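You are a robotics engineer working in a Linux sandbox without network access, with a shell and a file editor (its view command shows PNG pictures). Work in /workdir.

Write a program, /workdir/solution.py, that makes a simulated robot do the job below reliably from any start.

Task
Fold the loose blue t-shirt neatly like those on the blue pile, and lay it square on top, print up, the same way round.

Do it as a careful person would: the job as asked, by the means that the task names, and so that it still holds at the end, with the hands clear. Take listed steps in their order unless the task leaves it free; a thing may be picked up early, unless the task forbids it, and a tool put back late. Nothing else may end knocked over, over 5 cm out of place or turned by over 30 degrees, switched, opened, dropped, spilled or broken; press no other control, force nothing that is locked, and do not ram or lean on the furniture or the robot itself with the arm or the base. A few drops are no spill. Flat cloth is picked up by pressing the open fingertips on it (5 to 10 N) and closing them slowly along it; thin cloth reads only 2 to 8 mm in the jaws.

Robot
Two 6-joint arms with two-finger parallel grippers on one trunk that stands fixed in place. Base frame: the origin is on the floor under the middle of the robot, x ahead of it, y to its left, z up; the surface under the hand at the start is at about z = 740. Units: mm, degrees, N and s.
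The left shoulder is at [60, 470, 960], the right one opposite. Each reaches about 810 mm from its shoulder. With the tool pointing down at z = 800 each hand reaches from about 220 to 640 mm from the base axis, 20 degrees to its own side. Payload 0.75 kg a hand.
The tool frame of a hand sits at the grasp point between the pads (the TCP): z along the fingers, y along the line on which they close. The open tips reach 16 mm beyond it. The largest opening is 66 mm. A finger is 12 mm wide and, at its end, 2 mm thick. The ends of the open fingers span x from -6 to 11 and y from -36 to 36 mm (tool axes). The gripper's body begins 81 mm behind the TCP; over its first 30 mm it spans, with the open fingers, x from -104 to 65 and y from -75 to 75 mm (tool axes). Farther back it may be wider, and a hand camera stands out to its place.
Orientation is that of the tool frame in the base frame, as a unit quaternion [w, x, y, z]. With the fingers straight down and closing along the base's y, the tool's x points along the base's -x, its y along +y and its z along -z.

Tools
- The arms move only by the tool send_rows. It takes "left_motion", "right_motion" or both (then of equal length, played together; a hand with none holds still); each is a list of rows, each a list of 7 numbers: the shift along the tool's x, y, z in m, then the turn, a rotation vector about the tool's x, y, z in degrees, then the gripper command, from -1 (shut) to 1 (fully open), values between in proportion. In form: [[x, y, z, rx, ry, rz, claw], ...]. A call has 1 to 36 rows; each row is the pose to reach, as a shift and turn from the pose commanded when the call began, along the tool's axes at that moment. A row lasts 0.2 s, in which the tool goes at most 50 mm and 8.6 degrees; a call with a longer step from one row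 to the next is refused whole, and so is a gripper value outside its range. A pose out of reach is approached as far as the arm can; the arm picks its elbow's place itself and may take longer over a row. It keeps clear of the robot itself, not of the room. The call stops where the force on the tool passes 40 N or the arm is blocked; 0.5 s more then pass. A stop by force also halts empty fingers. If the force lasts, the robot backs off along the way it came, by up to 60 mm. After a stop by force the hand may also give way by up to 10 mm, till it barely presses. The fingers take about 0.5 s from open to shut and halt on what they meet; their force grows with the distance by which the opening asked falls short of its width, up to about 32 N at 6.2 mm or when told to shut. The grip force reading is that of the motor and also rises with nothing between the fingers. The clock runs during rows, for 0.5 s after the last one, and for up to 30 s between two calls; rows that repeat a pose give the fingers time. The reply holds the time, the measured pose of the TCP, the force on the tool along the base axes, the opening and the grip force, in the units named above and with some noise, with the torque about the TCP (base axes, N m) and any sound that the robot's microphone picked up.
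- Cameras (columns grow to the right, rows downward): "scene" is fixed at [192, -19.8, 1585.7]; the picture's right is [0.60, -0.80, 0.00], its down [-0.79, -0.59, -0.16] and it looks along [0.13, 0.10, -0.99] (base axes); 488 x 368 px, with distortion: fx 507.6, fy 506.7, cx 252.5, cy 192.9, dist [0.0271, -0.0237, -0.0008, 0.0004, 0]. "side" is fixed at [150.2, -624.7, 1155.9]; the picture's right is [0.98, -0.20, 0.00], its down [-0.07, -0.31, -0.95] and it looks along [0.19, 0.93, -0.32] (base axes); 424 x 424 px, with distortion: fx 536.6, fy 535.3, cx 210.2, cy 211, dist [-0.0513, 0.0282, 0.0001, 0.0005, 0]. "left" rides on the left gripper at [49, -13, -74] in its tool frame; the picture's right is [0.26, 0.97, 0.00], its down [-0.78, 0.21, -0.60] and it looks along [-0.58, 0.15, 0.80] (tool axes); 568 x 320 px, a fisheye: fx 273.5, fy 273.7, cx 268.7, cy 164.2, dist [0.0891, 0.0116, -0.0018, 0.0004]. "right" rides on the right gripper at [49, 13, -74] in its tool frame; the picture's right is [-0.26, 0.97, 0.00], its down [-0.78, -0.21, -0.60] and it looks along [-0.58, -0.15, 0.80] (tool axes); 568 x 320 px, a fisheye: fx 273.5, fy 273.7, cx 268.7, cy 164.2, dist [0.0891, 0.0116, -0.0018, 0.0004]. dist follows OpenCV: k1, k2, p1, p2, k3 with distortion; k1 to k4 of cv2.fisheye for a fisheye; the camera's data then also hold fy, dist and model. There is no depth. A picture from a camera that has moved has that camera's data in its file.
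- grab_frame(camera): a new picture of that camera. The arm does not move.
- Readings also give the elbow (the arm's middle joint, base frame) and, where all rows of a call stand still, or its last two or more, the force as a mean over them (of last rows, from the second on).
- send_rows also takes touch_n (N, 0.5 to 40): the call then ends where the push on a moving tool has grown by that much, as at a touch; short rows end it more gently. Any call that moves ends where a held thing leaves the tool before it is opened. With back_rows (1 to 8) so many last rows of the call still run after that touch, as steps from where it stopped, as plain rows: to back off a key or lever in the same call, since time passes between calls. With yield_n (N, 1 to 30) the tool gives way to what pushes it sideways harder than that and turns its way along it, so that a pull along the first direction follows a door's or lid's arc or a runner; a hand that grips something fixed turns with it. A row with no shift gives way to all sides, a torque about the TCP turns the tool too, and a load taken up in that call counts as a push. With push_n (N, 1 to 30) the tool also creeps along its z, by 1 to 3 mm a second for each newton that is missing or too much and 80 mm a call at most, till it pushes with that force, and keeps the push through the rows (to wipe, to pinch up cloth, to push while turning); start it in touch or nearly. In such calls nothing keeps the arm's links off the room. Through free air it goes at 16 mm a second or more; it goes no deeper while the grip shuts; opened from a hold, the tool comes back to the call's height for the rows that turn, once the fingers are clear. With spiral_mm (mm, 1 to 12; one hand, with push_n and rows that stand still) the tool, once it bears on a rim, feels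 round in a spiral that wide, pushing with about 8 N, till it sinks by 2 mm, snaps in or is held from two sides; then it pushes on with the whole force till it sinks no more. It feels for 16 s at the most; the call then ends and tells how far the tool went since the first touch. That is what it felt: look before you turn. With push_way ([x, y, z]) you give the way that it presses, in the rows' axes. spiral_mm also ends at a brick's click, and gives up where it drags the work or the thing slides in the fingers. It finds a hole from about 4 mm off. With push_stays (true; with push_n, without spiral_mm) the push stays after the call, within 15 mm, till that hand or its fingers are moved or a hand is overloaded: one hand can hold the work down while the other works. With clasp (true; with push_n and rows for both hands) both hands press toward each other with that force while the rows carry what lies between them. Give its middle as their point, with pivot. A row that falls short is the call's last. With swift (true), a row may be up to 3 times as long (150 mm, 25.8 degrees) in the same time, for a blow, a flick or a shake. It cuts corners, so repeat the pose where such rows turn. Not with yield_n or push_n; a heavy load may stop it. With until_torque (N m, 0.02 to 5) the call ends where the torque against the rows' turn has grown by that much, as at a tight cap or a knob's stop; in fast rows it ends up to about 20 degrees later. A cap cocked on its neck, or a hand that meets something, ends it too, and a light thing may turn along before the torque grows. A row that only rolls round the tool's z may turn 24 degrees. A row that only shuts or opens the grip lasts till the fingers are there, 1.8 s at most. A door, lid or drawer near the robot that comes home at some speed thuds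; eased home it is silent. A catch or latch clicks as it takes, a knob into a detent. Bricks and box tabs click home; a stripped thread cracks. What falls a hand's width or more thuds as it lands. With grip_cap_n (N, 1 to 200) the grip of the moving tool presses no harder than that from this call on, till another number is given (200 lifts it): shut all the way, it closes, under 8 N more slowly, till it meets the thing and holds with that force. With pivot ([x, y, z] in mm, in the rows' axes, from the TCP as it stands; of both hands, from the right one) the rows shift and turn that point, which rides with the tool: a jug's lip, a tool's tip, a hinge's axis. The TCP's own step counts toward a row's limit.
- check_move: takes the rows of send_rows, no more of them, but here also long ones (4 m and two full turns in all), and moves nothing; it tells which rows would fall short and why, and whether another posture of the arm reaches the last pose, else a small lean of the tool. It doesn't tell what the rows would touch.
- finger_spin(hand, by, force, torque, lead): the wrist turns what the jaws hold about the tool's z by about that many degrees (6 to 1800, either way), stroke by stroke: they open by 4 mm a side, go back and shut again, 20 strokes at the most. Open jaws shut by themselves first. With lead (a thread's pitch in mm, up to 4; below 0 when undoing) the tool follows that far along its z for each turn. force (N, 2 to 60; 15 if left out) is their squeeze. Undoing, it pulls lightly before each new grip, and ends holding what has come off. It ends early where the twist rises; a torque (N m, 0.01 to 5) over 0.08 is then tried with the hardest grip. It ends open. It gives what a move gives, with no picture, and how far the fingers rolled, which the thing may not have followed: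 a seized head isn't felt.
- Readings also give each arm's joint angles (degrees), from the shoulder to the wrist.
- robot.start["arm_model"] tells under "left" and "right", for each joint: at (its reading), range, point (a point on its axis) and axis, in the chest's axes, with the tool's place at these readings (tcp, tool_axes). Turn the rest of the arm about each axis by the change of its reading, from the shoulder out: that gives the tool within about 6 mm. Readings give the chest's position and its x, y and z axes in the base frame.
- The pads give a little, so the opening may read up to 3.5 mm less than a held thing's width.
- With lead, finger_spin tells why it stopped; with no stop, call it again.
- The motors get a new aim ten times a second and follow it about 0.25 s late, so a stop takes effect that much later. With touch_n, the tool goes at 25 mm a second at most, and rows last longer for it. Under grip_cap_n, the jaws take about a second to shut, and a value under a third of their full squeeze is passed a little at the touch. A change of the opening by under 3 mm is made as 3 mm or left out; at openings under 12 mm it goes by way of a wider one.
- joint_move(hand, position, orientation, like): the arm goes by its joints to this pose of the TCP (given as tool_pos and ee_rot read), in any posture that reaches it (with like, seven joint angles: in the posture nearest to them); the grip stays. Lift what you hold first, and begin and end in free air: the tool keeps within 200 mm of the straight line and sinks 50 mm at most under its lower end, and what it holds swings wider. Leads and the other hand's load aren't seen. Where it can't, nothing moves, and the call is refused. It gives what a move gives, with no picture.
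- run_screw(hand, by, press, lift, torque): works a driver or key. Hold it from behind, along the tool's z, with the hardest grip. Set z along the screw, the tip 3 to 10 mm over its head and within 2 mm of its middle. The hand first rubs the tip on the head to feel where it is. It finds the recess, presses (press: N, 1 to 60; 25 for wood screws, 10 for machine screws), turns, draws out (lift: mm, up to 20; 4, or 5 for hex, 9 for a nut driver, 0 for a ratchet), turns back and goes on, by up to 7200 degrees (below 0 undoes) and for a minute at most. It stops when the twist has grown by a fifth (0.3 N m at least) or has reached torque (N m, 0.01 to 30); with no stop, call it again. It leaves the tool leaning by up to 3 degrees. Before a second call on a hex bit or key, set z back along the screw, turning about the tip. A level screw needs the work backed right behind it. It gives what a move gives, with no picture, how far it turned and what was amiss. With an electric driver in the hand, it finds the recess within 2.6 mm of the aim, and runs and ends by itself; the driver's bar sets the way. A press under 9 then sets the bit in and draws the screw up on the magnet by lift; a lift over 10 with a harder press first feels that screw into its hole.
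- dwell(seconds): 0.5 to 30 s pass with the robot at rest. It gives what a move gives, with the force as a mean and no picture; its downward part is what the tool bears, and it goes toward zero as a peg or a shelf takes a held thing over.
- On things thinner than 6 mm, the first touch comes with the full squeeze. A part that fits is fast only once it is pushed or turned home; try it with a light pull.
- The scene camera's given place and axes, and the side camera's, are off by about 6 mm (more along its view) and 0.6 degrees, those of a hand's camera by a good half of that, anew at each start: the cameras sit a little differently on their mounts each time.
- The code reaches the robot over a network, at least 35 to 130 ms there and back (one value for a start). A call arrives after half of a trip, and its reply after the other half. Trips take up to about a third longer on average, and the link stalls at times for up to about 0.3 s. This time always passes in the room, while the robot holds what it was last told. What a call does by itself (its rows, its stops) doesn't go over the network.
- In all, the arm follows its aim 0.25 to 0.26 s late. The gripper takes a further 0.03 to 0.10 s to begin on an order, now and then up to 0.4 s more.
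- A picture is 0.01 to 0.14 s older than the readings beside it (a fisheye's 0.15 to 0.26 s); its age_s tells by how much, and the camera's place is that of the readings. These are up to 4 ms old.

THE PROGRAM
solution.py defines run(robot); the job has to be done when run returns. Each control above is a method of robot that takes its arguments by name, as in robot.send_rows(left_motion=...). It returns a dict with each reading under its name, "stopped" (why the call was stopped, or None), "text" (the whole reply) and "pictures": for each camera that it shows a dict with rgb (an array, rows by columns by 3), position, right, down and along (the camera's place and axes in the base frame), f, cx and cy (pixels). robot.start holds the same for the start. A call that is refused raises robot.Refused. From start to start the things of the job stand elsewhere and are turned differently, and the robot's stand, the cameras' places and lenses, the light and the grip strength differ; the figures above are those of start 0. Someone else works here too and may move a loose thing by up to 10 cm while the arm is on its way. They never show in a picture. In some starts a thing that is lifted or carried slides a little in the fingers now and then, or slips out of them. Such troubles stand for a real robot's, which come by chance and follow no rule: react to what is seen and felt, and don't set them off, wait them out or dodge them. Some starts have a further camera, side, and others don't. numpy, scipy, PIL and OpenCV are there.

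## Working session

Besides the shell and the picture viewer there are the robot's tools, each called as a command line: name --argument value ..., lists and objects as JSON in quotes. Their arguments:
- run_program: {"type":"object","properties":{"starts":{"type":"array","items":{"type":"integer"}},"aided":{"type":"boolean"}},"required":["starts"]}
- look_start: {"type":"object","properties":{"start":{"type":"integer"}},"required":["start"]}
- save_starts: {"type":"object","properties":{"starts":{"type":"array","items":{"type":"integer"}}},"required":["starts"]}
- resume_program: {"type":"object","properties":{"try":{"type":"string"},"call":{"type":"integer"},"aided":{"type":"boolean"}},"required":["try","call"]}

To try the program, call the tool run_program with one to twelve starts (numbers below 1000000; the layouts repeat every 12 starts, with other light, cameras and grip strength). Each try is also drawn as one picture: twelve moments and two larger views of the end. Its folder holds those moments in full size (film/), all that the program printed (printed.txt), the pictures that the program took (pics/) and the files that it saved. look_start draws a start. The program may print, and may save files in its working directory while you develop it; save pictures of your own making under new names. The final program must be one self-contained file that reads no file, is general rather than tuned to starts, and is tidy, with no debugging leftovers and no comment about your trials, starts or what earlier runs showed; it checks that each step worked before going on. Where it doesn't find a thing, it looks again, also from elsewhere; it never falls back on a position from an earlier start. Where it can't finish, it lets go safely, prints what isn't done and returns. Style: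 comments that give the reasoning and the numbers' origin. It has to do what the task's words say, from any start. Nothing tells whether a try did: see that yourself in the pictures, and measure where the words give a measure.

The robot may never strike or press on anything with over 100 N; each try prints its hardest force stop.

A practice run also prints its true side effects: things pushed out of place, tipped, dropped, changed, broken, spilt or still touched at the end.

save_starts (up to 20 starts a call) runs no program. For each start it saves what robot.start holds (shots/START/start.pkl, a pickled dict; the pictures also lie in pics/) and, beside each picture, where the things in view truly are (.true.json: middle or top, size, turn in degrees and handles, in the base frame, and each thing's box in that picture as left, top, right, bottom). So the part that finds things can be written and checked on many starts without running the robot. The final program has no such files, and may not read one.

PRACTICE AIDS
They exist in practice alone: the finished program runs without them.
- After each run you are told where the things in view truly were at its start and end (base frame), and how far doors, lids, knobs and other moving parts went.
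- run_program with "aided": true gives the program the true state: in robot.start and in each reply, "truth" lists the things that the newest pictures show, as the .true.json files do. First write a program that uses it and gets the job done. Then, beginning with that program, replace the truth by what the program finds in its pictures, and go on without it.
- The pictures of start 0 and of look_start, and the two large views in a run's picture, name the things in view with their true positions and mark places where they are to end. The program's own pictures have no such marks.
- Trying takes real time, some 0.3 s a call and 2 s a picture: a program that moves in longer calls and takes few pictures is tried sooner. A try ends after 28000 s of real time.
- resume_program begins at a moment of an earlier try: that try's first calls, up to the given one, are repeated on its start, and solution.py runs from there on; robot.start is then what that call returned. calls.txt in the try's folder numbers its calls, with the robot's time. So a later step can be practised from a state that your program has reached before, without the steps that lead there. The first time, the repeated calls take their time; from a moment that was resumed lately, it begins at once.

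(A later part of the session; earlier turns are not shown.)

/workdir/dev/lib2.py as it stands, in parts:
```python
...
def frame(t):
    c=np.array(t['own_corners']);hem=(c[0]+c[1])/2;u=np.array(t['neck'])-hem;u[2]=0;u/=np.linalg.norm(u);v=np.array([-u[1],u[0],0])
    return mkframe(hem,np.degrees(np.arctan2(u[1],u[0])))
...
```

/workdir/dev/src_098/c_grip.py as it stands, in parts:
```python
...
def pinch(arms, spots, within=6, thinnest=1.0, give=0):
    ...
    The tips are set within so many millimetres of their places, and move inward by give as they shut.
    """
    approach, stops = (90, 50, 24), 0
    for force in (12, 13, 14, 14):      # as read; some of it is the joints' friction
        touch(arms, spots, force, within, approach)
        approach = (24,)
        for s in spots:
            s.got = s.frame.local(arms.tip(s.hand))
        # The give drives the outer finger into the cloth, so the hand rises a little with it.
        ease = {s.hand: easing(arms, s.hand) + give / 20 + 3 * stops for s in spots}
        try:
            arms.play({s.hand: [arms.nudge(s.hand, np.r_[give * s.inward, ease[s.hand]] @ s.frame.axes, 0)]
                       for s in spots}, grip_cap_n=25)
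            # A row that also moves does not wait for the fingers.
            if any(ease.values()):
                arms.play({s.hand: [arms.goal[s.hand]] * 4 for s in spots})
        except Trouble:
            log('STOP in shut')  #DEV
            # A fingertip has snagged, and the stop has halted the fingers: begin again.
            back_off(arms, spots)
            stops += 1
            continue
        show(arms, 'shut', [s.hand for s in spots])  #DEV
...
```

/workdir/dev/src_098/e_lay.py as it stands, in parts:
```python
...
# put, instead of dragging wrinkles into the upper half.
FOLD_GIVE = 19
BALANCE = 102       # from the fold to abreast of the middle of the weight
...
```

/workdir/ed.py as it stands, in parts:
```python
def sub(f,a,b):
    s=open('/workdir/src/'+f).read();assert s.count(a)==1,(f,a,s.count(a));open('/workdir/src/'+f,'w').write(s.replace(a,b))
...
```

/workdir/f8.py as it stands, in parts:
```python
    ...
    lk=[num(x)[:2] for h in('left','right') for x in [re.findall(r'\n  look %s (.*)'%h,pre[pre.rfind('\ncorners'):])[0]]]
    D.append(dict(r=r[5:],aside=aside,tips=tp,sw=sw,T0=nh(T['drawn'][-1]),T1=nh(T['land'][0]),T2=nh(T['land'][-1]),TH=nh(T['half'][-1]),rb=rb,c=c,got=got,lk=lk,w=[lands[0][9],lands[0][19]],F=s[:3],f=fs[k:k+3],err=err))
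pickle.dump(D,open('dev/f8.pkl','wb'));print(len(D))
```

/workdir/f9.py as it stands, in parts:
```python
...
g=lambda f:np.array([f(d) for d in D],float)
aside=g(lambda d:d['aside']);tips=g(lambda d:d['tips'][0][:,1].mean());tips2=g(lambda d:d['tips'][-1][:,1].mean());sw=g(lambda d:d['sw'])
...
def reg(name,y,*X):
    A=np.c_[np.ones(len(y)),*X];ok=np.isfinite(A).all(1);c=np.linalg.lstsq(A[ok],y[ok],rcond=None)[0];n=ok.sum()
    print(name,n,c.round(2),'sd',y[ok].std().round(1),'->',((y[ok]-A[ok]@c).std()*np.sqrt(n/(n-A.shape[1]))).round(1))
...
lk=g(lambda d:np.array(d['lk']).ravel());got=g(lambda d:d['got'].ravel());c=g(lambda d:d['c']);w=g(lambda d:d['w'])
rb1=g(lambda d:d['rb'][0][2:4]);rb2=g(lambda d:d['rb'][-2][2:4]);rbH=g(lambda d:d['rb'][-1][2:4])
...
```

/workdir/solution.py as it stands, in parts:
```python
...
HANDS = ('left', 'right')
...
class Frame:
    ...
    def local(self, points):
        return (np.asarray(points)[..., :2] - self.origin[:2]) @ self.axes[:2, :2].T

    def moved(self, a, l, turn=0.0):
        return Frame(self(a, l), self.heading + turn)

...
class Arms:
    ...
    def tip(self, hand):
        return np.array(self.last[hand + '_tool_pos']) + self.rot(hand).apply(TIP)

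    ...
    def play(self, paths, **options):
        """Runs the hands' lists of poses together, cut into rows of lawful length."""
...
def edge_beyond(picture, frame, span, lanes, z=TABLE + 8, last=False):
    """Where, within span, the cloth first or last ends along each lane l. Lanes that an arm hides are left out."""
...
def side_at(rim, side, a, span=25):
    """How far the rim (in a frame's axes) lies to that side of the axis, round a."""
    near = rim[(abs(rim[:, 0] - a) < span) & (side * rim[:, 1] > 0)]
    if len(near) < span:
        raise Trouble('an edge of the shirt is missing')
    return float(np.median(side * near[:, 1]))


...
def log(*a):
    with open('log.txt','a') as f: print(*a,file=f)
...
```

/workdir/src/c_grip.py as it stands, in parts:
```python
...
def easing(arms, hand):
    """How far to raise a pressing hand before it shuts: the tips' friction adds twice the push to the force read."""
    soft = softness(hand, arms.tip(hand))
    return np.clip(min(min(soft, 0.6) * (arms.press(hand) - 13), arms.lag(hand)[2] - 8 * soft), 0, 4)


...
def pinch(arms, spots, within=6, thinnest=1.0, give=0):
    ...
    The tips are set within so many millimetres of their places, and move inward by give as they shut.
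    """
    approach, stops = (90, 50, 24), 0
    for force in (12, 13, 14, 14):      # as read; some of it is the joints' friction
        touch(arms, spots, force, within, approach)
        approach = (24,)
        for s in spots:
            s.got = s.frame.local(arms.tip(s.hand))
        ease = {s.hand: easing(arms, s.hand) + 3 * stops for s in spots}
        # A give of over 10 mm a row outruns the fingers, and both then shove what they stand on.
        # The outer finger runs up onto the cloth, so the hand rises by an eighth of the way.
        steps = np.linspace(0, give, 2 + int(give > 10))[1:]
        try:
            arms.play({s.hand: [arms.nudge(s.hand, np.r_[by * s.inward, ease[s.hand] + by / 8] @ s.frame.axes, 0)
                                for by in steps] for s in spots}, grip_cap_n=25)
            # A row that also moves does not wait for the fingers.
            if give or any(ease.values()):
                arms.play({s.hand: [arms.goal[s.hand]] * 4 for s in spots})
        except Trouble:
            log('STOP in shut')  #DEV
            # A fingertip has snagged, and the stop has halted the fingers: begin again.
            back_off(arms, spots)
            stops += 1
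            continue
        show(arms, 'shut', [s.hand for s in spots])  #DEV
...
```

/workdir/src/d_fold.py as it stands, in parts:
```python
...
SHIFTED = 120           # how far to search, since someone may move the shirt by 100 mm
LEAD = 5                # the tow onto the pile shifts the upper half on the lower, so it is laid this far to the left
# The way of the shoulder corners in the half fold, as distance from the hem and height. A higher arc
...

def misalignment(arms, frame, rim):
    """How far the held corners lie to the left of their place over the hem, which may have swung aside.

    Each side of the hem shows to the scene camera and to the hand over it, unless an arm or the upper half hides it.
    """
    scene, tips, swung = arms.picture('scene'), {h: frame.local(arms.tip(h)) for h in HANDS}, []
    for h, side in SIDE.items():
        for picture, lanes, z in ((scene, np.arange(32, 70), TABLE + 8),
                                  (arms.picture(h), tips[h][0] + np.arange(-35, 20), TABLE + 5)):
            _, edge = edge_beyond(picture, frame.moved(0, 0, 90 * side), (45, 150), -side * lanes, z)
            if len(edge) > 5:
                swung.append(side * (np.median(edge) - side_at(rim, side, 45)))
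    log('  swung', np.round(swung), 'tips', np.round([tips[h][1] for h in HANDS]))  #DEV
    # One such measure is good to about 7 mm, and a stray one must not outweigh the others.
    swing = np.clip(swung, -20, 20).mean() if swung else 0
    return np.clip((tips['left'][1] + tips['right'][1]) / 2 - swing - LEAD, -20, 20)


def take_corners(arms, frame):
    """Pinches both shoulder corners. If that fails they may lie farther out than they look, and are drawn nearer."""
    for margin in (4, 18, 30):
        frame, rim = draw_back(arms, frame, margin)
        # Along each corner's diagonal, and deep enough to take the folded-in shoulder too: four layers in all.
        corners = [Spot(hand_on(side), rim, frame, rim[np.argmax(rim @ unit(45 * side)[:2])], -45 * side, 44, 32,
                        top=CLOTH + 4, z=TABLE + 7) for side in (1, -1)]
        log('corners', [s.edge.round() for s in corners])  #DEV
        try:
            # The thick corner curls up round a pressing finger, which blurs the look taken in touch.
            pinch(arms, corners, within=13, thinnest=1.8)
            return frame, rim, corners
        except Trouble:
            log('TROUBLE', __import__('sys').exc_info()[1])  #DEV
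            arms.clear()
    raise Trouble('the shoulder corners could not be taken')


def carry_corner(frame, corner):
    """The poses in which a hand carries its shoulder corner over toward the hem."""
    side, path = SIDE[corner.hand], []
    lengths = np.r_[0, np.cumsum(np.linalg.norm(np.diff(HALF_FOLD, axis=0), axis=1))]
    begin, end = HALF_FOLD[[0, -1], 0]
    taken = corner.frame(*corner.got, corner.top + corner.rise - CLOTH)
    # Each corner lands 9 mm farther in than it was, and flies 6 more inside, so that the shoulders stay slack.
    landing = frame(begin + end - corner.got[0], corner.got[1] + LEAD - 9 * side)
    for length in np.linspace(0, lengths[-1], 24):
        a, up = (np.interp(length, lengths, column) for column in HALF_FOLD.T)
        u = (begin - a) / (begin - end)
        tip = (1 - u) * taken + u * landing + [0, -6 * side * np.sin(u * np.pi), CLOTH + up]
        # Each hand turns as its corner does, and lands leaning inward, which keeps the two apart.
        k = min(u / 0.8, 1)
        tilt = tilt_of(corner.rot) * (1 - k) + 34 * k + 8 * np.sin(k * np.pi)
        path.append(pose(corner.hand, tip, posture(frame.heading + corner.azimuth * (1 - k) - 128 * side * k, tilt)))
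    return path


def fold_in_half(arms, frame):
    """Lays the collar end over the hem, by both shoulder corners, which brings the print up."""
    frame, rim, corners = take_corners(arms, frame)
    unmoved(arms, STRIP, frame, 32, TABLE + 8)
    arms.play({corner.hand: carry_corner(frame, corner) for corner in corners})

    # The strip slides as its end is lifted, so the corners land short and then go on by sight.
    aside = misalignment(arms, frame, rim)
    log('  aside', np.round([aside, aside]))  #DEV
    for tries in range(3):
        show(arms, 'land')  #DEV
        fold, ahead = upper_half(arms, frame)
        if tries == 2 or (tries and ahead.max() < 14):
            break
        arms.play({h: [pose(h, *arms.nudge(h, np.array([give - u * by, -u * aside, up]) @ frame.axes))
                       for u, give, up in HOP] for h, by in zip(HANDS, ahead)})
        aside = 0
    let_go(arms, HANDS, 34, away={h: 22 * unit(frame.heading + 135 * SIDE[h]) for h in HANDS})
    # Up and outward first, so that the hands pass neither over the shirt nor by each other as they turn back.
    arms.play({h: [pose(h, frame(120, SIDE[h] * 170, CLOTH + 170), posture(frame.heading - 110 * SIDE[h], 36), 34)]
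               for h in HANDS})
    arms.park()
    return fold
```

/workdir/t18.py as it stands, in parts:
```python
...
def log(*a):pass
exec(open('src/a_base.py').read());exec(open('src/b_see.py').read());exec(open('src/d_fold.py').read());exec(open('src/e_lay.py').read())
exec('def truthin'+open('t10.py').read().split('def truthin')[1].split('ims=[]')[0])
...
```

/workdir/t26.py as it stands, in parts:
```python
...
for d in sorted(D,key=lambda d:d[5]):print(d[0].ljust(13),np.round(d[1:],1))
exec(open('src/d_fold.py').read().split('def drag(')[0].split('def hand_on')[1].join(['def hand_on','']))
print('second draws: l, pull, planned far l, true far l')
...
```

```bash
cd /workdir; cat >> f9.py <<'E'
print('---- clean')
t1=(n1-n0)-(h1-h0);tH=(nH-n0)-(hH-h0);tE=-E[:,3]-(n0-h0)
print('t1 tH tE',[(v.mean().round(1),v.std().round(1)) for v in(t1,tH,tE)])
m=lambda a:np.nan_to_num(np.nanmean(a-np.nanmean(a,0),1))
sc,hd=m(sw[:,[0,2]]),m(sw[:,[1,3]])
for nm,y in(('t1',t1),('tH',tH+aside),('tE',tE+aside)):
    reg(nm+'~tips,sc,hd',y,tips,sc,hd);reg(nm+'~tips,S',y,tips,S);reg(nm+'~tips,sc,hd,rb1',y,tips,sc,hd,rb1[:,0]);reg(nm+'~tips,sc,hd,lk',y,tips,sc,hd,lk);reg(nm+'~aside',y,aside)
reg('tH~t1,aside',tH,t1,aside);reg('tE~tH',tE,tH);reg('tE~tH,w',tE,tH,E[:,12])
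reg('tH~rbH',tH,rbH);reg('tE~rbH',tE,rbH)
for d,a,b,c_,e in sorted(zip(D,t1,tH,tE,E),key=lambda x:x[3]):print(d['r'],round(a),round(b),round(c_),'aside',d['aside'],'w',e[12],np.round(d['sw']),d['w'],'LR',e[10:12].round())
E
python f9.py 2>/dev/null | sed -n '/---- clean/,$p'
```

```text
---- clean
t1 tH tE [(np.float64(8.3), np.float64(7.1)), (np.float64(7.3), np.float64(8.7)), (np.float64(-6.3), np.float64(11.9))]
t1~tips,sc,hd 60 [ 6.19  0.61 -0.78 -0.29] sd 7.1 -> 6.1
t1~tips,S 60 [ 6.21  0.61 -0.71 -0.24 -0.16 -0.1 ] sd 7.1 -> 6.1
t1~tips,sc,hd,rb1 60 [ 5.7   0.43 -1.02 -0.17 -0.24] sd 7.1 -> 6.0
t1~tips,sc,hd,lk 60 [ 5.16  0.39 -0.74 -0.55 -0.08 -0.45 -0.17 -0.49] sd 7.1 -> 4.8
t1~aside 60 [8.99 0.69] sd 7.1 -> 6.5
tH~tips,sc,hd 60 [ 3.21  0.9  -1.24 -0.2 ] sd 9.8 -> 8.4
tH~tips,S 60 [ 3.2   0.91 -0.97 -0.19 -0.35 -0.08] sd 9.8 -> 8.5
tH~tips,sc,hd,rb1 60 [ 2.55  0.66 -1.56 -0.04 -0.32] sd 9.8 -> 8.3
tH~tips,sc,hd,lk 60 [ 2.08  0.66 -1.13 -0.46 -0.16 -0.44 -0.27 -0.46] sd 9.8 -> 7.7
tH~aside 60 [7.34 1.04] sd 9.8 -> 8.9
tE~tips,sc,hd 60 [-11.54   1.24  -1.56  -0.4 ] sd 13.3 -> 11.5
tE~tips,S 60 [-11.39   1.2   -1.09  -0.44  -0.68   0.08] sd 13.3 -> 11.5
tE~tips,sc,hd,rb1 60 [-11.95   1.09  -1.76  -0.3   -0.2 ] sd 13.3 -> 11.5
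tE~tips,sc,hd,lk 60 [-12.69   1.15  -1.47  -0.58   0.13  -0.3   -0.4   -0.22] sd 13.3 -> 11.3
tE~aside 60 [-5.86  1.42] sd 13.3 -> 12.0
tH~t1,aside 60 [-3.2   1.17 -0.77] sd 8.7 -> 4.6
tE~tH 60 [-14.36   1.11] sd 11.9 -> 7.0
tE~tH,w 60 [-28.64   1.13   1.44] sd 11.9 -> 6.9
tH~rbH 60 [ 5.7  -0.63 -0.04] sd 8.7 -> 8.4
tE~rbH 60 [-7.26 -0.57  0.61] sd 11.9 -> 11.9
099_start219 0 -12 -51 aside -2.0 w 7.2 [ 10.   4.   2. -10.] [2.6, 3.2] LR [ 53. -14.]
096_start189 -8 -16 -35 aside -6.0 w 12.0 [ 5. -6. -2.  5.] [1.8, 3.0] LR [22. 21.]
090_start160 -8 -12 -32 aside -4.0 w 7.7 [ 8. -2. nan -8.] [3.2, 3.1] LR [61. 17.]
099_start218 10 5 -26 aside 1.0 w 8.3 [ 0.  2. -5. nan] [1.8, 3.0] LR [20. 16.]
096_start180 2 -1 -23 aside 2.0 w 10.4 [-4. 16. -8. -2.] [3.0, 2.6] LR [21. -4.]
090_start159 10 4 -23 aside 2.0 w 9.4 [  4. -10.   2.  -8.] [3.1, 2.4] LR [27. 20.]
096_start190 -1 -7 -18 aside 4.0 w 11.5 [ 3.  2. -7. nan] [2.8, 3.0] LR [23.  8.]
097_start202 -1 -4 -17 aside -2.0 w 10.8 [  3.   9.  -7. -13.] [3.1, 2.8] LR [34. 33.]
090_start166 2 2 -17 aside -2.0 w 10.6 [ 6.  6. -2. -7.] [2.6, 2.2] LR [39. 19.]
090_start167 7 -6 -16 aside 3.0 w 10.6 [  2.   0.  -4. -17.] [3.0, 3.0] LR [29. 21.]
099_start225 3 -1 -15 aside 1.0 w 10.0 [ 2.  1. -5. -5.] [3.0, 2.2] LR [27. 22.]
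096_start185 2 -3 -15 aside 2.0 w 8.1 [-5. -6. nan -9.] [3.4, 2.0] LR [19. 29.]
089_start145 7 9 -14 aside -7.0 w 10.4 [7. 6. 1. 7.] [2.9, 2.9] LR [21. 17.]
096_start188 16 2 -13 aside 8.0 w 9.0 [ -7.  nan -11. -15.] [3.1, 3.4] LR [53.  1.]
099_start216 5 7 -13 aside -5.0 w 9.6 [ 2.  4. -0.  6.] [2.4, 3.2] LR [24. 17.]
089_start152 6 1 -12 aside -1.0 w 9.0 [ -1.   9.  -5. -11.] [2.7, 2.7] LR [21. 25.]
099_start220 7 4 -11 aside -1.0 w 11.6 [nan -9.  1. -7.] [3.1, 1.7] LR [26. 18.]
096_start184 2 -3 -11 aside -4.0 w 11.6 [ 0. -8. -2. -1.] [3.4, 2.0] LR [50. 20.]
090_start163 -5 -2 -11 aside -9.0 w 12.2 [ 8.  8.  6. 10.] [2.0, 2.9] LR [19. 15.]
089_start144 15 10 -9 aside 1.0 w 11.1 [ 1.  2. -6. -8.] [2.5, 2.7] LR [22. 13.]
096_start191 6 9 -9 aside -9.0 w 10.0 [ 8. 11. -1. -1.] [2.7, 3.0] LR [24. 15.]
089_start153 -6 0 -9 aside -8.0 w 10.3 [ 6.  8.  3. 10.] [2.7, 3.0] LR [23. 20.]
090_start157 6 8 -9 aside -5.0 w 9.2 [4. 7. 2. 9.] [3.1, 2.9] LR [23. 14.]
089_start150 14 11 -8 aside -3.0 w 9.2 [-2. -6. -4. -8.] [2.4, 2.4] LR [22. 22.]
097_start193 6 3 -7 aside 3.0 w 11.6 [ 5.  5. nan -6.] [3.3, 2.6] LR [13. 36.]
096_start186 -2 4 -7 aside -7.0 w 8.8 [ 6.  4. -0. -0.] [2.7, 3.4] LR [27. 30.]
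099_start226 -5 -5 -7 aside 2.0 w 9.2 [ 4.  0. -4.  2.] [3.2, 2.0] LR [20. 22.]
096_start181 12 19 -7 aside -3.0 w 9.8 [4. 6. 1. 4.] [3.1, 1.9] LR [ 8. 28.]
090_start165 1 4 -6 aside -5.0 w 11.6 [ 8. -6.  4. -2.] [4.1, 3.4] LR [24. 14.]
089_start146 12 17 -6 aside -3.0 w 9.9 [ 6. 10. -0. nan] [2.9, 3.5] LR [36. 27.]
090_start156 10 11 -5 aside -5.0 w 10.8 [ 2. nan -2. -2.] [1.5, 2.9] LR [22. 22.]
097_start203 18 12 -4 aside -3.0 w 8.4 [nan  1. nan -3.] [2.7, 3.8] LR [60. 24.]
089_start154 0 9 -4 aside -6.0 w 9.8 [ 6. 13.  4. -4.] [2.7, 2.7] LR [24. 24.]
097_start192 13 11 -4 aside 0.0 w 10.8 [ 0.  6. -6. nan] [2.5, 3.5] LR [20. 15.]
097_start201 15 10 -4 aside 6.0 w 9.8 [ nan  -9.  nan -16.] [3.0, 2.9] LR [27. 18.]
090_start158 19 14 -2 aside 1.0 w 8.6 [-2.  6. -8. nan] [3.0, 3.0] LR [26. 44.]
096_start183 16 6 -2 aside 3.0 w 9.9 [  5. -13.   6.  -6.] [3.2, 3.0] LR [27. 35.]
089_start147 17 11 -1 aside 3.0 w 10.4 [ -1. -11. -10.  nan] [3.1, 2.8] LR [21. 13.]
097_start195 16 12 -1 aside 3.0 w 10.9 [ 2. -8. -4. nan] [3.2, 2.8] LR [24. 14.]
089_start148 8 15 -1 aside -2.0 w 8.6 [ 9.  1.  1. -4.] [2.7, 1.8] LR [17. 23.]
099_start217 13 11 -1 aside 0.0 w 9.8 [ 4.  6. -1. -0.] [2.4, 2.6] LR [16. 25.]
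097_start194 8 8 0 aside -3.0 w 10.4 [ 6. 20.  2. -9.] [3.1, 3.1] LR [32. 15.]
099_start227 12 5 2 aside 4.0 w 9.7 [ 5. -4.  2. -4.] [2.5, 2.9] LR [27. 16.]
089_start149 9 11 3 aside 1.0 w 9.2 [ 5. -6. -5.  1.] [1.8, 1.2] LR [24. 24.]
090_start164 13 14 3 aside -1.0 w 8.7 [ 0. 10. -4. nan] [3.1, 3.1] LR [23. 22.]
099_start223 11 19 4 aside -12.0 w 11.1 [nan 12. nan  8.] [3.6, 2.0] LR [23. 11.]
097_start197 13 9 4 aside 7.0 w 9.9 [-4.  4. -5. -5.] [3.5, 3.1] LR [17. 43.]
090_start161 7 5 4 aside 6.0 w 8.6 [ -3.   0. -11.  nan] [3.1, 3.9] LR [24. 20.]
099_start221 11 11 4 aside 0.0 w 9.1 [-1. -6. -6. nan] [2.6, 2.1] LR [24. 34.]
096_start182 8 20 4 aside -4.0 w 8.7 [-2.  8. -6. nan] [3.1, 3.4] LR [31. 35.]
099_start222 11 18 4 aside -2.0 w 8.5 [nan  5. -6. -7.] [2.6, 2.6] LR [29. 23.]
089_start155 12 14 5 aside -2.0 w 8.5 [ 3. -4. -0. -4.] [2.8, 3.5] LR [20. 34.]
097_start198 11 13 6 aside -1.0 w 10.0 [  0.  -0.  -8. -10.] [2.9, 2.2] LR [21. 24.]
089_start151 14 10 6 aside -1.0 w 10.6 [nan -4. nan 12.] [3.0, 2.3] LR [23. 14.]
099_start224 15 14 7 aside 5.0 w 9.4 [-6.  8. -8. -8.] [3.1, 2.8] LR [22. 24.]
097_start196 10 11 8 aside -2.0 w 10.3 [ 8. -8. -8. nan] [3.0, 3.2] LR [17. 37.]
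090_start162 15 16 9 aside 2.0 w 8.7 [  0.  -4.  -6. -10.] [2.7, 2.7] LR [20. 19.]
096_start187 18 21 9 aside -5.0 w 10.5 [ 4.  2. -6. -0.] [3.4, 1.6] LR [28. 22.]
097_start199 19 21 11 aside -1.0 w 10.4 [ 2.  0. -6.  5.] [2.5, 3.1] LR [32. 22.]
097_start200 20 27 15 aside 8.0 w 9.6 [-6. -0. -8. nan] [3.0, 1.8] LR [16. 20.]
```

```bash
cd /workdir; sed -i "s/    D.append(dict(r=r\[5:\],aside/    lks=[np.sum([num(x)[:2] for x in re.findall(r'\\\\n  look %s (.*)'%h,pre[pre.rfind('\\\\ncorners'):])],0) for h in('left','right')]\n    D.append(dict(lks=lks,r=r[5:],aside/" f8.py; python f8.py 089 090 096 097 099; cat >> f9.py <<'E'
print('---- lk')
lks=g(lambda d:np.array(d['lks']).ravel());a1=(lk[:,1]+lk[:,3])/2;a2=(lks[:,1]+lks[:,3])/2
print('first',a1.mean().round(1),a1.std().round(1),'total',a2.mean().round(1),a2.std().round(1),'corr',np.corrcoef(a1,a2)[0,1].round(2))
run=g(lambda d:int(d['r'][:3]))
for nm,y in(('t1',t1),('tH',tH+0.8*aside),('tE',tE+0.8*aside)):
    for n2,a in(('first',a1),('total',a2)):reg(f'{nm}~tips,sc,hd,{n2}',y,tips,sc,hd,a);reg(f'{nm}~tips,sc,{n2}',y,tips,sc,a)
# fixed candidates
raw=np.clip(sw,-20,20)
def cand(ws,wh,wa):
    W=np.where(np.isfinite(raw),[ws,wh,ws,wh],0);s=np.nansum(raw*W,1)/np.maximum(W.sum(1),1e-9)
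    x=tips-s-wa*a2
    print((ws,wh,wa),'x',x.mean().round(1),x.std().round(1),*[(n,(y-k*x).mean().round(1).item(),(y-k*x).std().round(1).item()) for n,y,k in(('t1',t1,0.8),('tH',tH+.8*aside,.8),('tH1',tH+.8*aside,1),('tE',tE+.8*aside,.8),('tE1',tE+.8*aside,1))])
for c_ in((1,1,0),(2,1,0),(3,1,0),(1,.01,0),(1,1,.5),(2,1,.5),(3,1,.5),(1,1,1),(2,1,1),(3,1,1),(1,.01,.5),(1,.01,1)):cand(*c_)
for q in np.unique(run):k=run==q;print(q,'tips',tips[k].mean().round(1),'aside',aside[k].mean().round(1),'t1',t1[k].mean().round(1),'tH',tH[k].mean().round(1),'tE',tE[k].mean().round(1),'a2',a2[k].mean().round(1))
E
python f9.py 2>/dev/null | sed -n '/---- lk/,$p'
```

```text
60
---- lk
first -1.6 4.9 total -0.8 5.6 corr 0.86
t1~tips,sc,hd,first 60 [ 5.38  0.44 -0.81 -0.53 -0.85] sd 7.1 -> 4.8
t1~tips,sc,first 60 [ 6.53  0.22 -0.95 -0.66] sd 7.1 -> 5.5
t1~tips,sc,hd,total 60 [ 6.84  0.22 -0.68 -0.55 -0.78] sd 7.1 -> 4.9
t1~tips,sc,total 60 [ 7.65  0.06 -0.86 -0.57] sd 7.1 -> 5.6
tH~tips,sc,hd,first 60 [ 3.12  0.62 -1.15 -0.33 -0.78] sd 9.5 -> 7.7
tH~tips,sc,first 60 [ 3.83  0.48 -1.23 -0.66] sd 9.5 -> 7.8
tH~tips,sc,hd,total 60 [ 4.54  0.36 -1.02 -0.38 -0.82] sd 9.5 -> 7.5
tH~tips,sc,total 60 [ 5.1   0.25 -1.14 -0.68] sd 9.5 -> 7.6
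tE~tips,sc,hd,first 60 [-11.53   0.98  -1.47  -0.49  -0.67] sd 12.9 -> 11.1
tE~tips,sc,first 60 [-10.47   0.78  -1.6   -0.49] sd 12.9 -> 11.3
tE~tips,sc,hd,total 60 [-10.36   0.79  -1.37  -0.51  -0.64] sd 12.9 -> 11.1
tE~tips,sc,total 60 [-9.61  0.65 -1.53 -0.44] sd 12.9 -> 11.3
(1, 1, 0) x 4.0 4.3 ('t1', 5.1, 6.2) ('tH', 3.3, 8.6) ('tH1', 2.5, 8.6) ('tE', -10.2, 11.8) ('tE1', -11.0, 11.7)
(2, 1, 0) x 3.9 4.4 ('t1', 5.2, 6.1) ('tH', 3.4, 8.4) ('tH1', 2.6, 8.3) ('tE', -10.2, 11.7) ('tE1', -10.9, 11.5)
(3, 1, 0) x 3.9 4.5 ('t1', 5.2, 6.1) ('tH', 3.4, 8.3) ('tH1', 2.7, 8.2) ('tE', -10.1, 11.6) ('tE1', -10.9, 11.4)
(1, 0.01, 0) x 3.7 5.1 ('t1', 5.4, 6.1) ('tH', 3.6, 8.1) ('tH1', 2.9, 8.0) ('tE', -10.0, 11.4) ('tE1', -10.7, 11.2)
(1, 1, 0.5) x 4.4 5.1 ('t1', 4.8, 5.4) ('tH', 3.0, 7.8) ('tH1', 2.1, 7.7) ('tE', -10.6, 11.4) ('tE1', -11.4, 11.3)
(2, 1, 0.5) x 4.3 5.4 ('t1', 4.9, 5.4) ('tH', 3.1, 7.7) ('tH1', 2.2, 7.5) ('tE', -10.5, 11.3) ('tE1', -11.4, 11.1)
(3, 1, 0.5) x 4.3 5.6 ('t1', 4.9, 5.5) ('tH', 3.1, 7.6) ('tH1', 2.2, 7.5) ('tE', -10.5, 11.3) ('tE1', -11.3, 11.1)
(1, 1, 1) x 4.8 7.1 ('t1', 4.5, 5.5) ('tH', 2.7, 7.7) ('tH1', 1.7, 7.8) ('tE', -10.9, 11.5) ('tE1', -11.9, 11.5)
(2, 1, 1) x 4.8 7.4 ('t1', 4.5, 5.6) ('tH', 2.7, 7.6) ('tH1', 1.8, 7.7) ('tE', -10.8, 11.4) ('tE1', -11.8, 11.5)
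(3, 1, 1) x 4.7 7.6 ('t1', 4.6, 5.7) ('tH', 2.8, 7.5) ('tH1', 1.8, 7.8) ('tE', -10.8, 11.4) ('tE1', -11.7, 11.5)
(1, 0.01, 0.5) x 4.1 6.3 ('t1', 5.1, 5.7) ('tH', 3.3, 7.5) ('tH1', 2.4, 7.4) ('tE', -10.3, 11.2) ('tE1', -11.1, 11.0)
(1, 0.01, 1) x 4.5 8.3 ('t1', 4.7, 6.1) ('tH', 2.9, 7.5) ('tH1', 2.0, 7.9) ('tE', -10.6, 11.4) ('tE1', -11.5, 11.6)
89.0 tips 4.8 aside -2.3 t1 9.1 tH 9.8 tE -4.1 a2 -1.4
90.0 tips 2.2 aside -1.4 t1 6.4 tH 4.9 tE -8.7 a2 -0.5
96.0 tips 0.4 aside -1.6 t1 5.9 tH 4.2 tE -10.5 a2 0.5
97.0 tips 5.3 aside 1.2 t1 12.4 tH 11.2 tE 0.6 a2 -1.1
99.0 tips 4.6 aside -0.8 t1 7.8 tH 6.5 tE -8.5 a2 -1.8
```

```bash
cd /workdir; cp dev/src_098/c_grip.py src/c_grip.py; cat > /tmp/e.py <<'E'
from ed import *
sub('c_grip.py','''        # The give drives the outer finger into the cloth, so the hand rises a little with it.
        ease = {s.hand: easing(arms, s.hand) + give / 20 + 3 * stops for s in spots}
''','''        ease = {s.hand: easing(arms, s.hand) + 3 * stops for s in spots}
''')
sub('c_grip.py','if any(ease.values()):','if give or any(ease.values()):')
sub('e_lay.py','FOLD_GIVE = 19','FOLD_GIVE = 20')
sub('d_fold.py','LEAD = 5  ','LEAD = 12 ')
s=open('src/d_fold.py').read();a=s.index('def misalignment');b=s.index('def take_corners')
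sub('d_fold.py',s[a:b],'''def misalignment(arms, frame, rim):
    """How far the held corners lie to the left of the hem, which may have swung aside."""
    picture, swung = arms.picture('scene'), []
    for side in (1, -1):
        # An arm may hide a side. Next to the lifted half, the hem's end spreads by 3 mm a side.
        _, edge = edge_beyond(picture, frame.moved(0, 0, 90 * side), (45, 150), -side * np.arange(32, 70))
        if len(edge) > 5:
            swung.append(side * (np.median(edge) - side_at(rim, side, 45) - 3))
    log('  swung', np.round(swung), 'tips', np.round([frame.local(arms.tip(h))[1] for h in HANDS]))  #DEV
    swing = np.clip(swung, -20, 20).mean() if swung else 0
    return np.mean([frame.local(arms.tip(h))[1] for h in HANDS]) - swing


''')
sub('d_fold.py','''def carry_corner(frame, corner):
    """The poses in which a hand carries its shoulder corner over toward the hem."""''','''def carry_corner(frame, corner, lead):
    """The poses in which a hand carries its shoulder corner over toward the hem, and by lead to the left."""''')
sub('d_fold.py','corner.got[1] + LEAD - 9 * side','corner.got[1] + lead - 9 * side')
sub('d_fold.py','''    arms.play({corner.hand: carry_corner(frame, corner) for corner in corners})
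''','''    # The hands' cameras found the corners a little aside; over half of that error is the same at the hem.
    lead = LEAD + 0.6 * np.mean([frame.local(corner.frame.origin)[1] for corner in corners])
    arms.play({corner.hand: carry_corner(frame, corner, lead) for corner in corners})
''')
sub('d_fold.py','aside = misalignment(arms, frame, rim)','aside = np.clip(misalignment(arms, frame, rim) - lead, -20, 20)')
sub('d_fold.py',"log('  aside', np.round([aside, aside]))","log('  aside', np.round([aside, lead]))")
E
PYTHONPATH=. python /tmp/e.py; grep -n "^LEAD" src/d_fold.py; python mk.py x3; python -c "
import ast;s=open('solution.py').read();ast.parse(s)"; sed -n '/^def fold_in_half/,$p' src/d_fold.py
```

```text
9:LEAD = 12               # the tow onto the pile shifts the upper half on the lower, so it is laid this far to the left
def fold_in_half(arms, frame):
    """Lays the collar end over the hem, by both shoulder corners, which brings the print up."""
    frame, rim, corners = take_corners(arms, frame)
    unmoved(arms, STRIP, frame, 32, TABLE + 8)
    # The hands' cameras found the corners a little aside; over half of that error is the same at the hem.
    lead = LEAD + 0.6 * np.mean([frame.local(corner.frame.origin)[1] for corner in corners])
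    arms.play({corner.hand: carry_corner(frame, corner, lead) for corner in corners})

    # The strip slides as its end is lifted, so the corners land short and then go on by sight.
    aside = np.clip(misalignment(arms, frame, rim) - lead, -20, 20)
    log('  aside', np.round([aside, lead]))  #DEV
    for tries in range(3):
        show(arms, 'land')  #DEV
        fold, ahead = upper_half(arms, frame)
        if tries == 2 or (tries and ahead.max() < 14):
            break
        arms.play({h: [pose(h, *arms.nudge(h, np.array([give - u * by, -u * aside, up]) @ frame.axes))
                       for u, give, up in HOP] for h, by in zip(HANDS, ahead)})
        aside = 0
    let_go(arms, HANDS, 34, away={h: 22 * unit(frame.heading + 135 * SIDE[h]) for h in HANDS})
    # Up and outward first, so that the hands pass neither over the shirt nor by each other as they turn back.
    arms.play({h: [pose(h, frame(120, SIDE[h] * 170, CLOTH + 170), posture(frame.heading - 110 * SIDE[h], 36), 34)]
               for h in HANDS})
    arms.park()
    return fold
```

run_program --starts '[228,229,230,231,232,233,234,235,236,237,238,239]' --aided true

```text
start 228: the program ran to its end; ended at 195 s after 136 calls; force stops 0; side effects: none; picture: runs/100_start228/film.png
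truly, at the start (base frame, mm): blue t-shirt middle [457.0, -1.0, 742.0], its own corners (two of the hem, then the upper outer ends) [[304.0, -242.0, 742.0], [180.0, 67.0, 742.0], [469.0, 276.0, 743.0], [657.0, -192.0, 743.0]], the middle of its top edge [645.0, 75.0, 742.0], 100% lying open; folded blue t-shirt middle [363.0, 419.0, 792.0], turned -88.0 degrees; folded blue t-shirt middle [376.0, 420.0, 771.0], turned -87.0 degrees; folded blue t-shirt middle [368.0, 423.0, 750.0], turned -90.0 degrees
truly, at the end (base frame, mm): blue t-shirt middle [354.0, 425.0, 816.0], its own corners (two of the hem, then the upper outer ends) [[445.0, 496.0, 807.0], [438.0, 349.0, 810.0], [376.0, 438.0, 812.0], [359.0, 409.0, 808.0]], the middle of its top edge [467.0, 428.0, 805.0], 26% lying open; folded blue t-shirt middle [363.0, 419.0, 792.0], turned -88.0 degrees; folded blue t-shirt middle [376.0, 420.0, 771.0], turned -87.0 degrees; folded blue t-shirt middle [368.0, 423.0, 750.0], turned -90.0 degrees

start 229: the program ran to its end; ended at 226 s after 159 calls; force stops 0; side effects: none; picture: runs/100_start229/film.png
truly, at the start (base frame, mm): blue t-shirt middle [432.0, 63.0, 742.0], its own corners (two of the hem, then the upper outer ends) [[191.0, -89.0, 742.0], [211.0, 243.0, 742.0], [562.0, 308.0, 743.0], [532.0, -195.0, 743.0]], the middle of its top edge [635.0, 51.0, 742.0], 100% lying open; folded blue t-shirt middle [373.0, 536.0, 792.0], turned -116.0 degrees; folded blue t-shirt middle [379.0, 533.0, 771.0], turned -115.0 degrees; folded blue t-shirt middle [376.0, 541.0, 750.0], turned -117.0 degrees
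truly, at the end (base frame, mm): blue t-shirt middle [375.0, 533.0, 815.0], its own corners (two of the hem, then the upper outer ends) [[477.0, 556.0, 808.0], [442.0, 432.0, 807.0], [423.0, 552.0, 817.0], [396.0, 520.0, 807.0]], the middle of its top edge [477.0, 504.0, 810.0], 27% lying open; folded blue t-shirt middle [373.0, 536.0, 792.0], turned -116.0 degrees; folded blue t-shirt middle [379.0, 533.0, 771.0], turned -115.0 degrees; folded blue t-shirt middle [376.0, 541.0, 750.0], turned -117.0 degrees

start 230: the program ran to its end; ended at 200 s after 141 calls; force stops 0; side effects: none; picture: runs/100_start230/film.png
truly, at the start (base frame, mm): blue t-shirt middle [458.0, 92.0, 742.0], its own corners (two of the hem, then the upper outer ends) [[243.0, -95.0, 742.0], [212.0, 236.0, 742.0], [549.0, 354.0, 743.0], [596.0, -148.0, 743.0]], the middle of its top edge [660.0, 111.0, 742.0], 100% lying open; folded blue t-shirt middle [398.0, 500.0, 792.0], turned -115.0 degrees; folded blue t-shirt middle [405.0, 496.0, 771.0], turned -113.0 degrees; folded blue t-shirt middle [401.0, 505.0, 750.0], turned -116.0 degrees
truly, at the end (base frame, mm): blue t-shirt middle [391.0, 506.0, 816.0], its own corners (two of the hem, then the upper outer ends) [[484.0, 537.0, 808.0], [451.0, 402.0, 808.0], [424.0, 515.0, 811.0], [424.0, 480.0, 807.0]], the middle of its top edge [489.0, 455.0, 804.0], 27% lying open; folded blue t-shirt middle [399.0, 499.0, 792.0], turned -115.0 degrees; folded blue t-shirt middle [406.0, 496.0, 771.0], turned -114.0 degrees; folded blue t-shirt middle [402.0, 505.0, 750.0], turned -116.0 degrees

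start 231: the program ran to its end; ended at 190 s after 137 calls; force stops 0; side effects: none; picture: runs/100_start231/film.png
truly, at the start (base frame, mm): blue t-shirt middle [438.0, 28.0, 742.0], its own corners (two of the hem, then the upper outer ends) [[197.0, -123.0, 742.0], [218.0, 209.0, 742.0], [569.0, 273.0, 743.0], [537.0, -231.0, 743.0]], the middle of its top edge [641.0, 16.0, 742.0], 100% lying open; folded blue t-shirt middle [375.0, 505.0, 792.0], turned -114.0 degrees; folded blue t-shirt middle [382.0, 501.0, 771.0], turned -113.0 degrees; folded blue t-shirt middle [378.0, 510.0, 750.0], turned -116.0 degrees
truly, at the end (base frame, mm): blue t-shirt middle [364.0, 506.0, 816.0], its own corners (two of the hem, then the upper outer ends) [[473.0, 526.0, 808.0], [419.0, 403.0, 808.0], [382.0, 506.0, 820.0], [360.0, 524.0, 813.0]], the middle of its top edge [457.0, 449.0, 806.0], 26% lying open; folded blue t-shirt middle [379.0, 505.0, 792.0], turned -114.0 degrees; folded blue t-shirt middle [384.0, 501.0, 771.0], turned -113.0 degrees; folded blue t-shirt middle [380.0, 510.0, 750.0], turned -116.0 degrees

start 232: the program ran to its end; ended at 197 s after 140 calls; force stops 0; side effects: none; picture: runs/100_start232/film.png
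truly, at the start (base frame, mm): blue t-shirt middle [451.0, 41.0, 742.0], its own corners (two of the hem, then the upper outer ends) [[212.0, -115.0, 742.0], [228.0, 218.0, 742.0], [578.0, 287.0, 743.0], [554.0, -217.0, 743.0]], the middle of its top edge [654.0, 31.0, 742.0], 100% lying open; folded blue t-shirt middle [339.0, 468.0, 792.0], turned -106.0 degrees; folded blue t-shirt middle [347.0, 460.0, 771.0], turned -105.0 degrees; folded blue t-shirt middle [342.0, 469.0, 750.0], turned -108.0 degrees
truly, at the end (base frame, mm): blue t-shirt middle [331.0, 471.0, 815.0], its own corners (two of the hem, then the upper outer ends) [[442.0, 518.0, 808.0], [401.0, 376.0, 809.0], [381.0, 494.0, 812.0], [350.0, 434.0, 807.0]], the middle of its top edge [433.0, 424.0, 805.0], 28% lying open; folded blue t-shirt middle [351.0, 466.0, 792.0], turned -106.0 degrees; folded blue t-shirt middle [357.0, 458.0, 771.0], turned -105.0 degrees; folded blue t-shirt middle [352.0, 467.0, 750.0], turned -108.0 degrees

start 233: the program ran to its end; ended at 197 s after 133 calls; force stops 0; side effects: none; picture: runs/100_start233/film.png
truly, at the start (base frame, mm): blue t-shirt middle [446.0, -66.0, 742.0], its own corners (two of the hem, then the upper outer ends) [[228.0, -250.0, 742.0], [202.0, 82.0, 742.0], [541.0, 194.0, 743.0], [580.0, -308.0, 743.0]], the middle of its top edge [648.0, -50.0, 742.0], 100% lying open; folded blue t-shirt middle [395.0, 393.0, 792.0], turned -90.0 degrees; folded blue t-shirt middle [407.0, 392.0, 771.0], turned -89.0 degrees; folded blue t-shirt middle [399.0, 396.0, 750.0], turned -92.0 degrees
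truly, at the end (base frame, mm): blue t-shirt middle [383.0, 394.0, 816.0], its own corners (two of the hem, then the upper outer ends) [[472.0, 467.0, 809.0], [468.0, 328.0, 808.0], [414.0, 422.0, 807.0], [396.0, 380.0, 813.0]], the middle of its top edge [493.0, 394.0, 804.0], 27% lying open; folded blue t-shirt middle [395.0, 393.0, 792.0], turned -90.0 degrees; folded blue t-shirt middle [408.0, 392.0, 771.0], turned -89.0 degrees; folded blue t-shirt middle [399.0, 395.0, 750.0], turned -92.0 degrees

start 234: the program ran to its end; ended at 223 s after 155 calls; force stops 1, the hardest at 43 N; side effects: none; picture: runs/100_start234/film.png
truly, at the start (base frame, mm): blue t-shirt middle [444.0, -66.0, 742.0], its own corners (two of the hem, then the upper outer ends) [[216.0, -238.0, 742.0], [209.0, 95.0, 742.0], [553.0, 189.0, 743.0], [565.0, -316.0, 743.0]], the middle of its top edge [647.0, -62.0, 742.0], 100% lying open; folded blue t-shirt middle [398.0, 495.0, 792.0], turned -70.0 degrees; folded blue t-shirt middle [409.0, 496.0, 771.0], turned -69.0 degrees; folded blue t-shirt middle [402.0, 501.0, 750.0], turned -72.0 degrees
truly, at the end (base frame, mm): blue t-shirt middle [391.0, 494.0, 815.0], its own corners (two of the hem, then the upper outer ends) [[456.0, 586.0, 810.0], [501.0, 473.0, 808.0], [400.0, 512.0, 811.0], [416.0, 481.0, 818.0]], the middle of its top edge [492.0, 522.0, 811.0], 27% lying open; folded blue t-shirt middle [400.0, 496.0, 792.0], turned -70.0 degrees; folded blue t-shirt middle [409.0, 496.0, 771.0], turned -69.0 degrees; folded blue t-shirt middle [402.0, 501.0, 750.0], turned -72.0 degrees

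start 235: the program ran to its end; ended at 208 s after 137 calls; force stops 0; side effects: none; picture: runs/100_start235/film.png
truly, at the start (base frame, mm): blue t-shirt middle [430.0, 41.0, 742.0], its own corners (two of the hem, then the upper outer ends) [[189.0, -111.0, 742.0], [209.0, 221.0, 742.0], [561.0, 285.0, 743.0], [529.0, -218.0, 743.0]], the middle of its top edge [632.0, 28.0, 742.0], 100% lying open; folded blue t-shirt middle [377.0, 410.0, 792.0], turned -80.0 degrees; folded blue t-shirt middle [389.0, 415.0, 771.0], turned -79.0 degrees; folded blue t-shirt middle [382.0, 419.0, 750.0], turned -82.0 degrees
truly, at the end (base frame, mm): blue t-shirt middle [364.0, 411.0, 816.0], its own corners (two of the hem, then the upper outer ends) [[445.0, 482.0, 810.0], [467.0, 360.0, 807.0], [387.0, 475.0, 825.0], [350.0, 415.0, 812.0]], the middle of its top edge [473.0, 426.0, 804.0], 26% lying open; folded blue t-shirt middle [377.0, 410.0, 792.0], turned -80.0 degrees; folded blue t-shirt middle [389.0, 415.0, 771.0], turned -79.0 degrees; folded blue t-shirt middle [382.0, 419.0, 750.0], turned -82.0 degrees

start 236: the program ran to its end; ended at 221 s after 165 calls; force stops 1, the hardest at 40 N; side effects: none; picture: runs/100_start236/film.png
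truly, at the start (base frame, mm): blue t-shirt middle [428.0, -39.0, 742.0], its own corners (two of the hem, then the upper outer ends) [[205.0, -217.0, 742.0], [188.0, 115.0, 742.0], [530.0, 219.0, 743.0], [556.0, -285.0, 743.0]], the middle of its top edge [631.0, -28.0, 742.0], 100% lying open; folded blue t-shirt middle [408.0, 385.0, 792.0], turned -69.0 degrees; folded blue t-shirt middle [419.0, 384.0, 771.0], turned -67.0 degrees; folded blue t-shirt middle [412.0, 388.0, 750.0], turned -70.0 degrees
truly, at the end (base frame, mm): blue t-shirt middle [405.0, 383.0, 816.0], its own corners (two of the hem, then the upper outer ends) [[462.0, 490.0, 807.0], [512.0, 347.0, 808.0], [407.0, 360.0, 810.0], [450.0, 356.0, 826.0]], the middle of its top edge [508.0, 414.0, 806.0], 27% lying open; folded blue t-shirt middle [409.0, 384.0, 792.0], turned -68.0 degrees; folded blue t-shirt middle [419.0, 384.0, 771.0], turned -67.0 degrees; folded blue t-shirt middle [412.0, 388.0, 750.0], turned -70.0 degrees

start 237: the program ran to its end; ended at 216 s after 151 calls; force stops 1, the hardest at 44 N; side effects: none; picture: runs/100_start237/film.png
truly, at the start (base frame, mm): blue t-shirt middle [451.0, 53.0, 742.0], its own corners (two of the hem, then the upper outer ends) [[223.0, -119.0, 742.0], [216.0, 214.0, 742.0], [560.0, 308.0, 743.0], [572.0, -197.0, 742.0]], the middle of its top edge [654.0, 58.0, 742.0], 100% lying open; folded blue t-shirt middle [388.0, 442.0, 792.0], turned -78.0 degrees; folded blue t-shirt middle [400.0, 447.0, 771.0], turned -77.0 degrees; folded blue t-shirt middle [393.0, 452.0, 750.0], turned -80.0 degrees
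truly, at the end (base frame, mm): blue t-shirt middle [374.0, 445.0, 816.0], its own corners (two of the hem, then the upper outer ends) [[430.0, 540.0, 808.0], [477.0, 384.0, 808.0], [400.0, 504.0, 819.0], [385.0, 423.0, 807.0]], the middle of its top edge [486.0, 474.0, 804.0], 27% lying open; folded blue t-shirt middle [392.0, 442.0, 792.0], turned -78.0 degrees; folded blue t-shirt middle [401.0, 447.0, 771.0], turned -77.0 degrees; folded blue t-shirt middle [394.0, 452.0, 750.0], turned -80.0 degrees

start 238: the program ran to its end; ended at 243 s after 166 calls; force stops 1, the hardest at 40 N; side effects: none; picture: runs/100_start238/film.png
truly, at the start (base frame, mm): blue t-shirt middle [460.0, 68.0, 742.0], its own corners (two of the hem, then the upper outer ends) [[231.0, -102.0, 742.0], [226.0, 231.0, 742.0], [569.0, 321.0, 742.0], [579.0, -183.0, 743.0]], the middle of its top edge [663.0, 71.0, 742.0], 100% lying open; folded blue t-shirt middle [371.0, 412.0, 792.0], turned -70.0 degrees; folded blue t-shirt middle [382.0, 411.0, 771.0], turned -68.0 degrees; folded blue t-shirt middle [374.0, 416.0, 750.0], turned -71.0 degrees
truly, at the end (base frame, mm): blue t-shirt middle [360.0, 417.0, 816.0], its own corners (two of the hem, then the upper outer ends) [[413.0, 522.0, 808.0], [476.0, 386.0, 808.0], [372.0, 448.0, 814.0], [339.0, 426.0, 810.0]], the middle of its top edge [469.0, 437.0, 805.0], 27% lying open; folded blue t-shirt middle [376.0, 411.0, 792.0], turned -69.0 degrees; folded blue t-shirt middle [383.0, 411.0, 771.0], turned -68.0 degrees; folded blue t-shirt middle [375.0, 416.0, 750.0], turned -71.0 degrees

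start 239: the program ran to its end; ended at 215 s after 139 calls; force stops 0; side effects: none; picture: runs/100_start239/film.png
truly, at the start (base frame, mm): blue t-shirt middle [437.0, 20.0, 742.0], its own corners (two of the hem, then the upper outer ends) [[199.0, -137.0, 742.0], [213.0, 196.0, 742.0], [563.0, 267.0, 743.0], [541.0, -237.0, 743.0]], the middle of its top edge [640.0, 11.0, 742.0], 100% lying open; folded blue t-shirt middle [344.0, 496.0, 792.0], turned -64.0 degrees; folded blue t-shirt middle [354.0, 495.0, 771.0], turned -63.0 degrees; folded blue t-shirt middle [346.0, 497.0, 750.0], turned -66.0 degrees
truly, at the end (base frame, mm): blue t-shirt middle [333.0, 493.0, 815.0], its own corners (two of the hem, then the upper outer ends) [[378.0, 602.0, 808.0], [446.0, 465.0, 808.0], [345.0, 531.0, 811.0], [359.0, 484.0, 807.0]], the middle of its top edge [433.0, 538.0, 804.0], 28% lying open; folded blue t-shirt middle [345.0, 497.0, 792.0], turned -64.0 degrees; folded blue t-shirt middle [354.0, 495.0, 771.0], turned -63.0 degrees; folded blue t-shirt middle [347.0, 497.0, 750.0], turned -66.0 degrees
```

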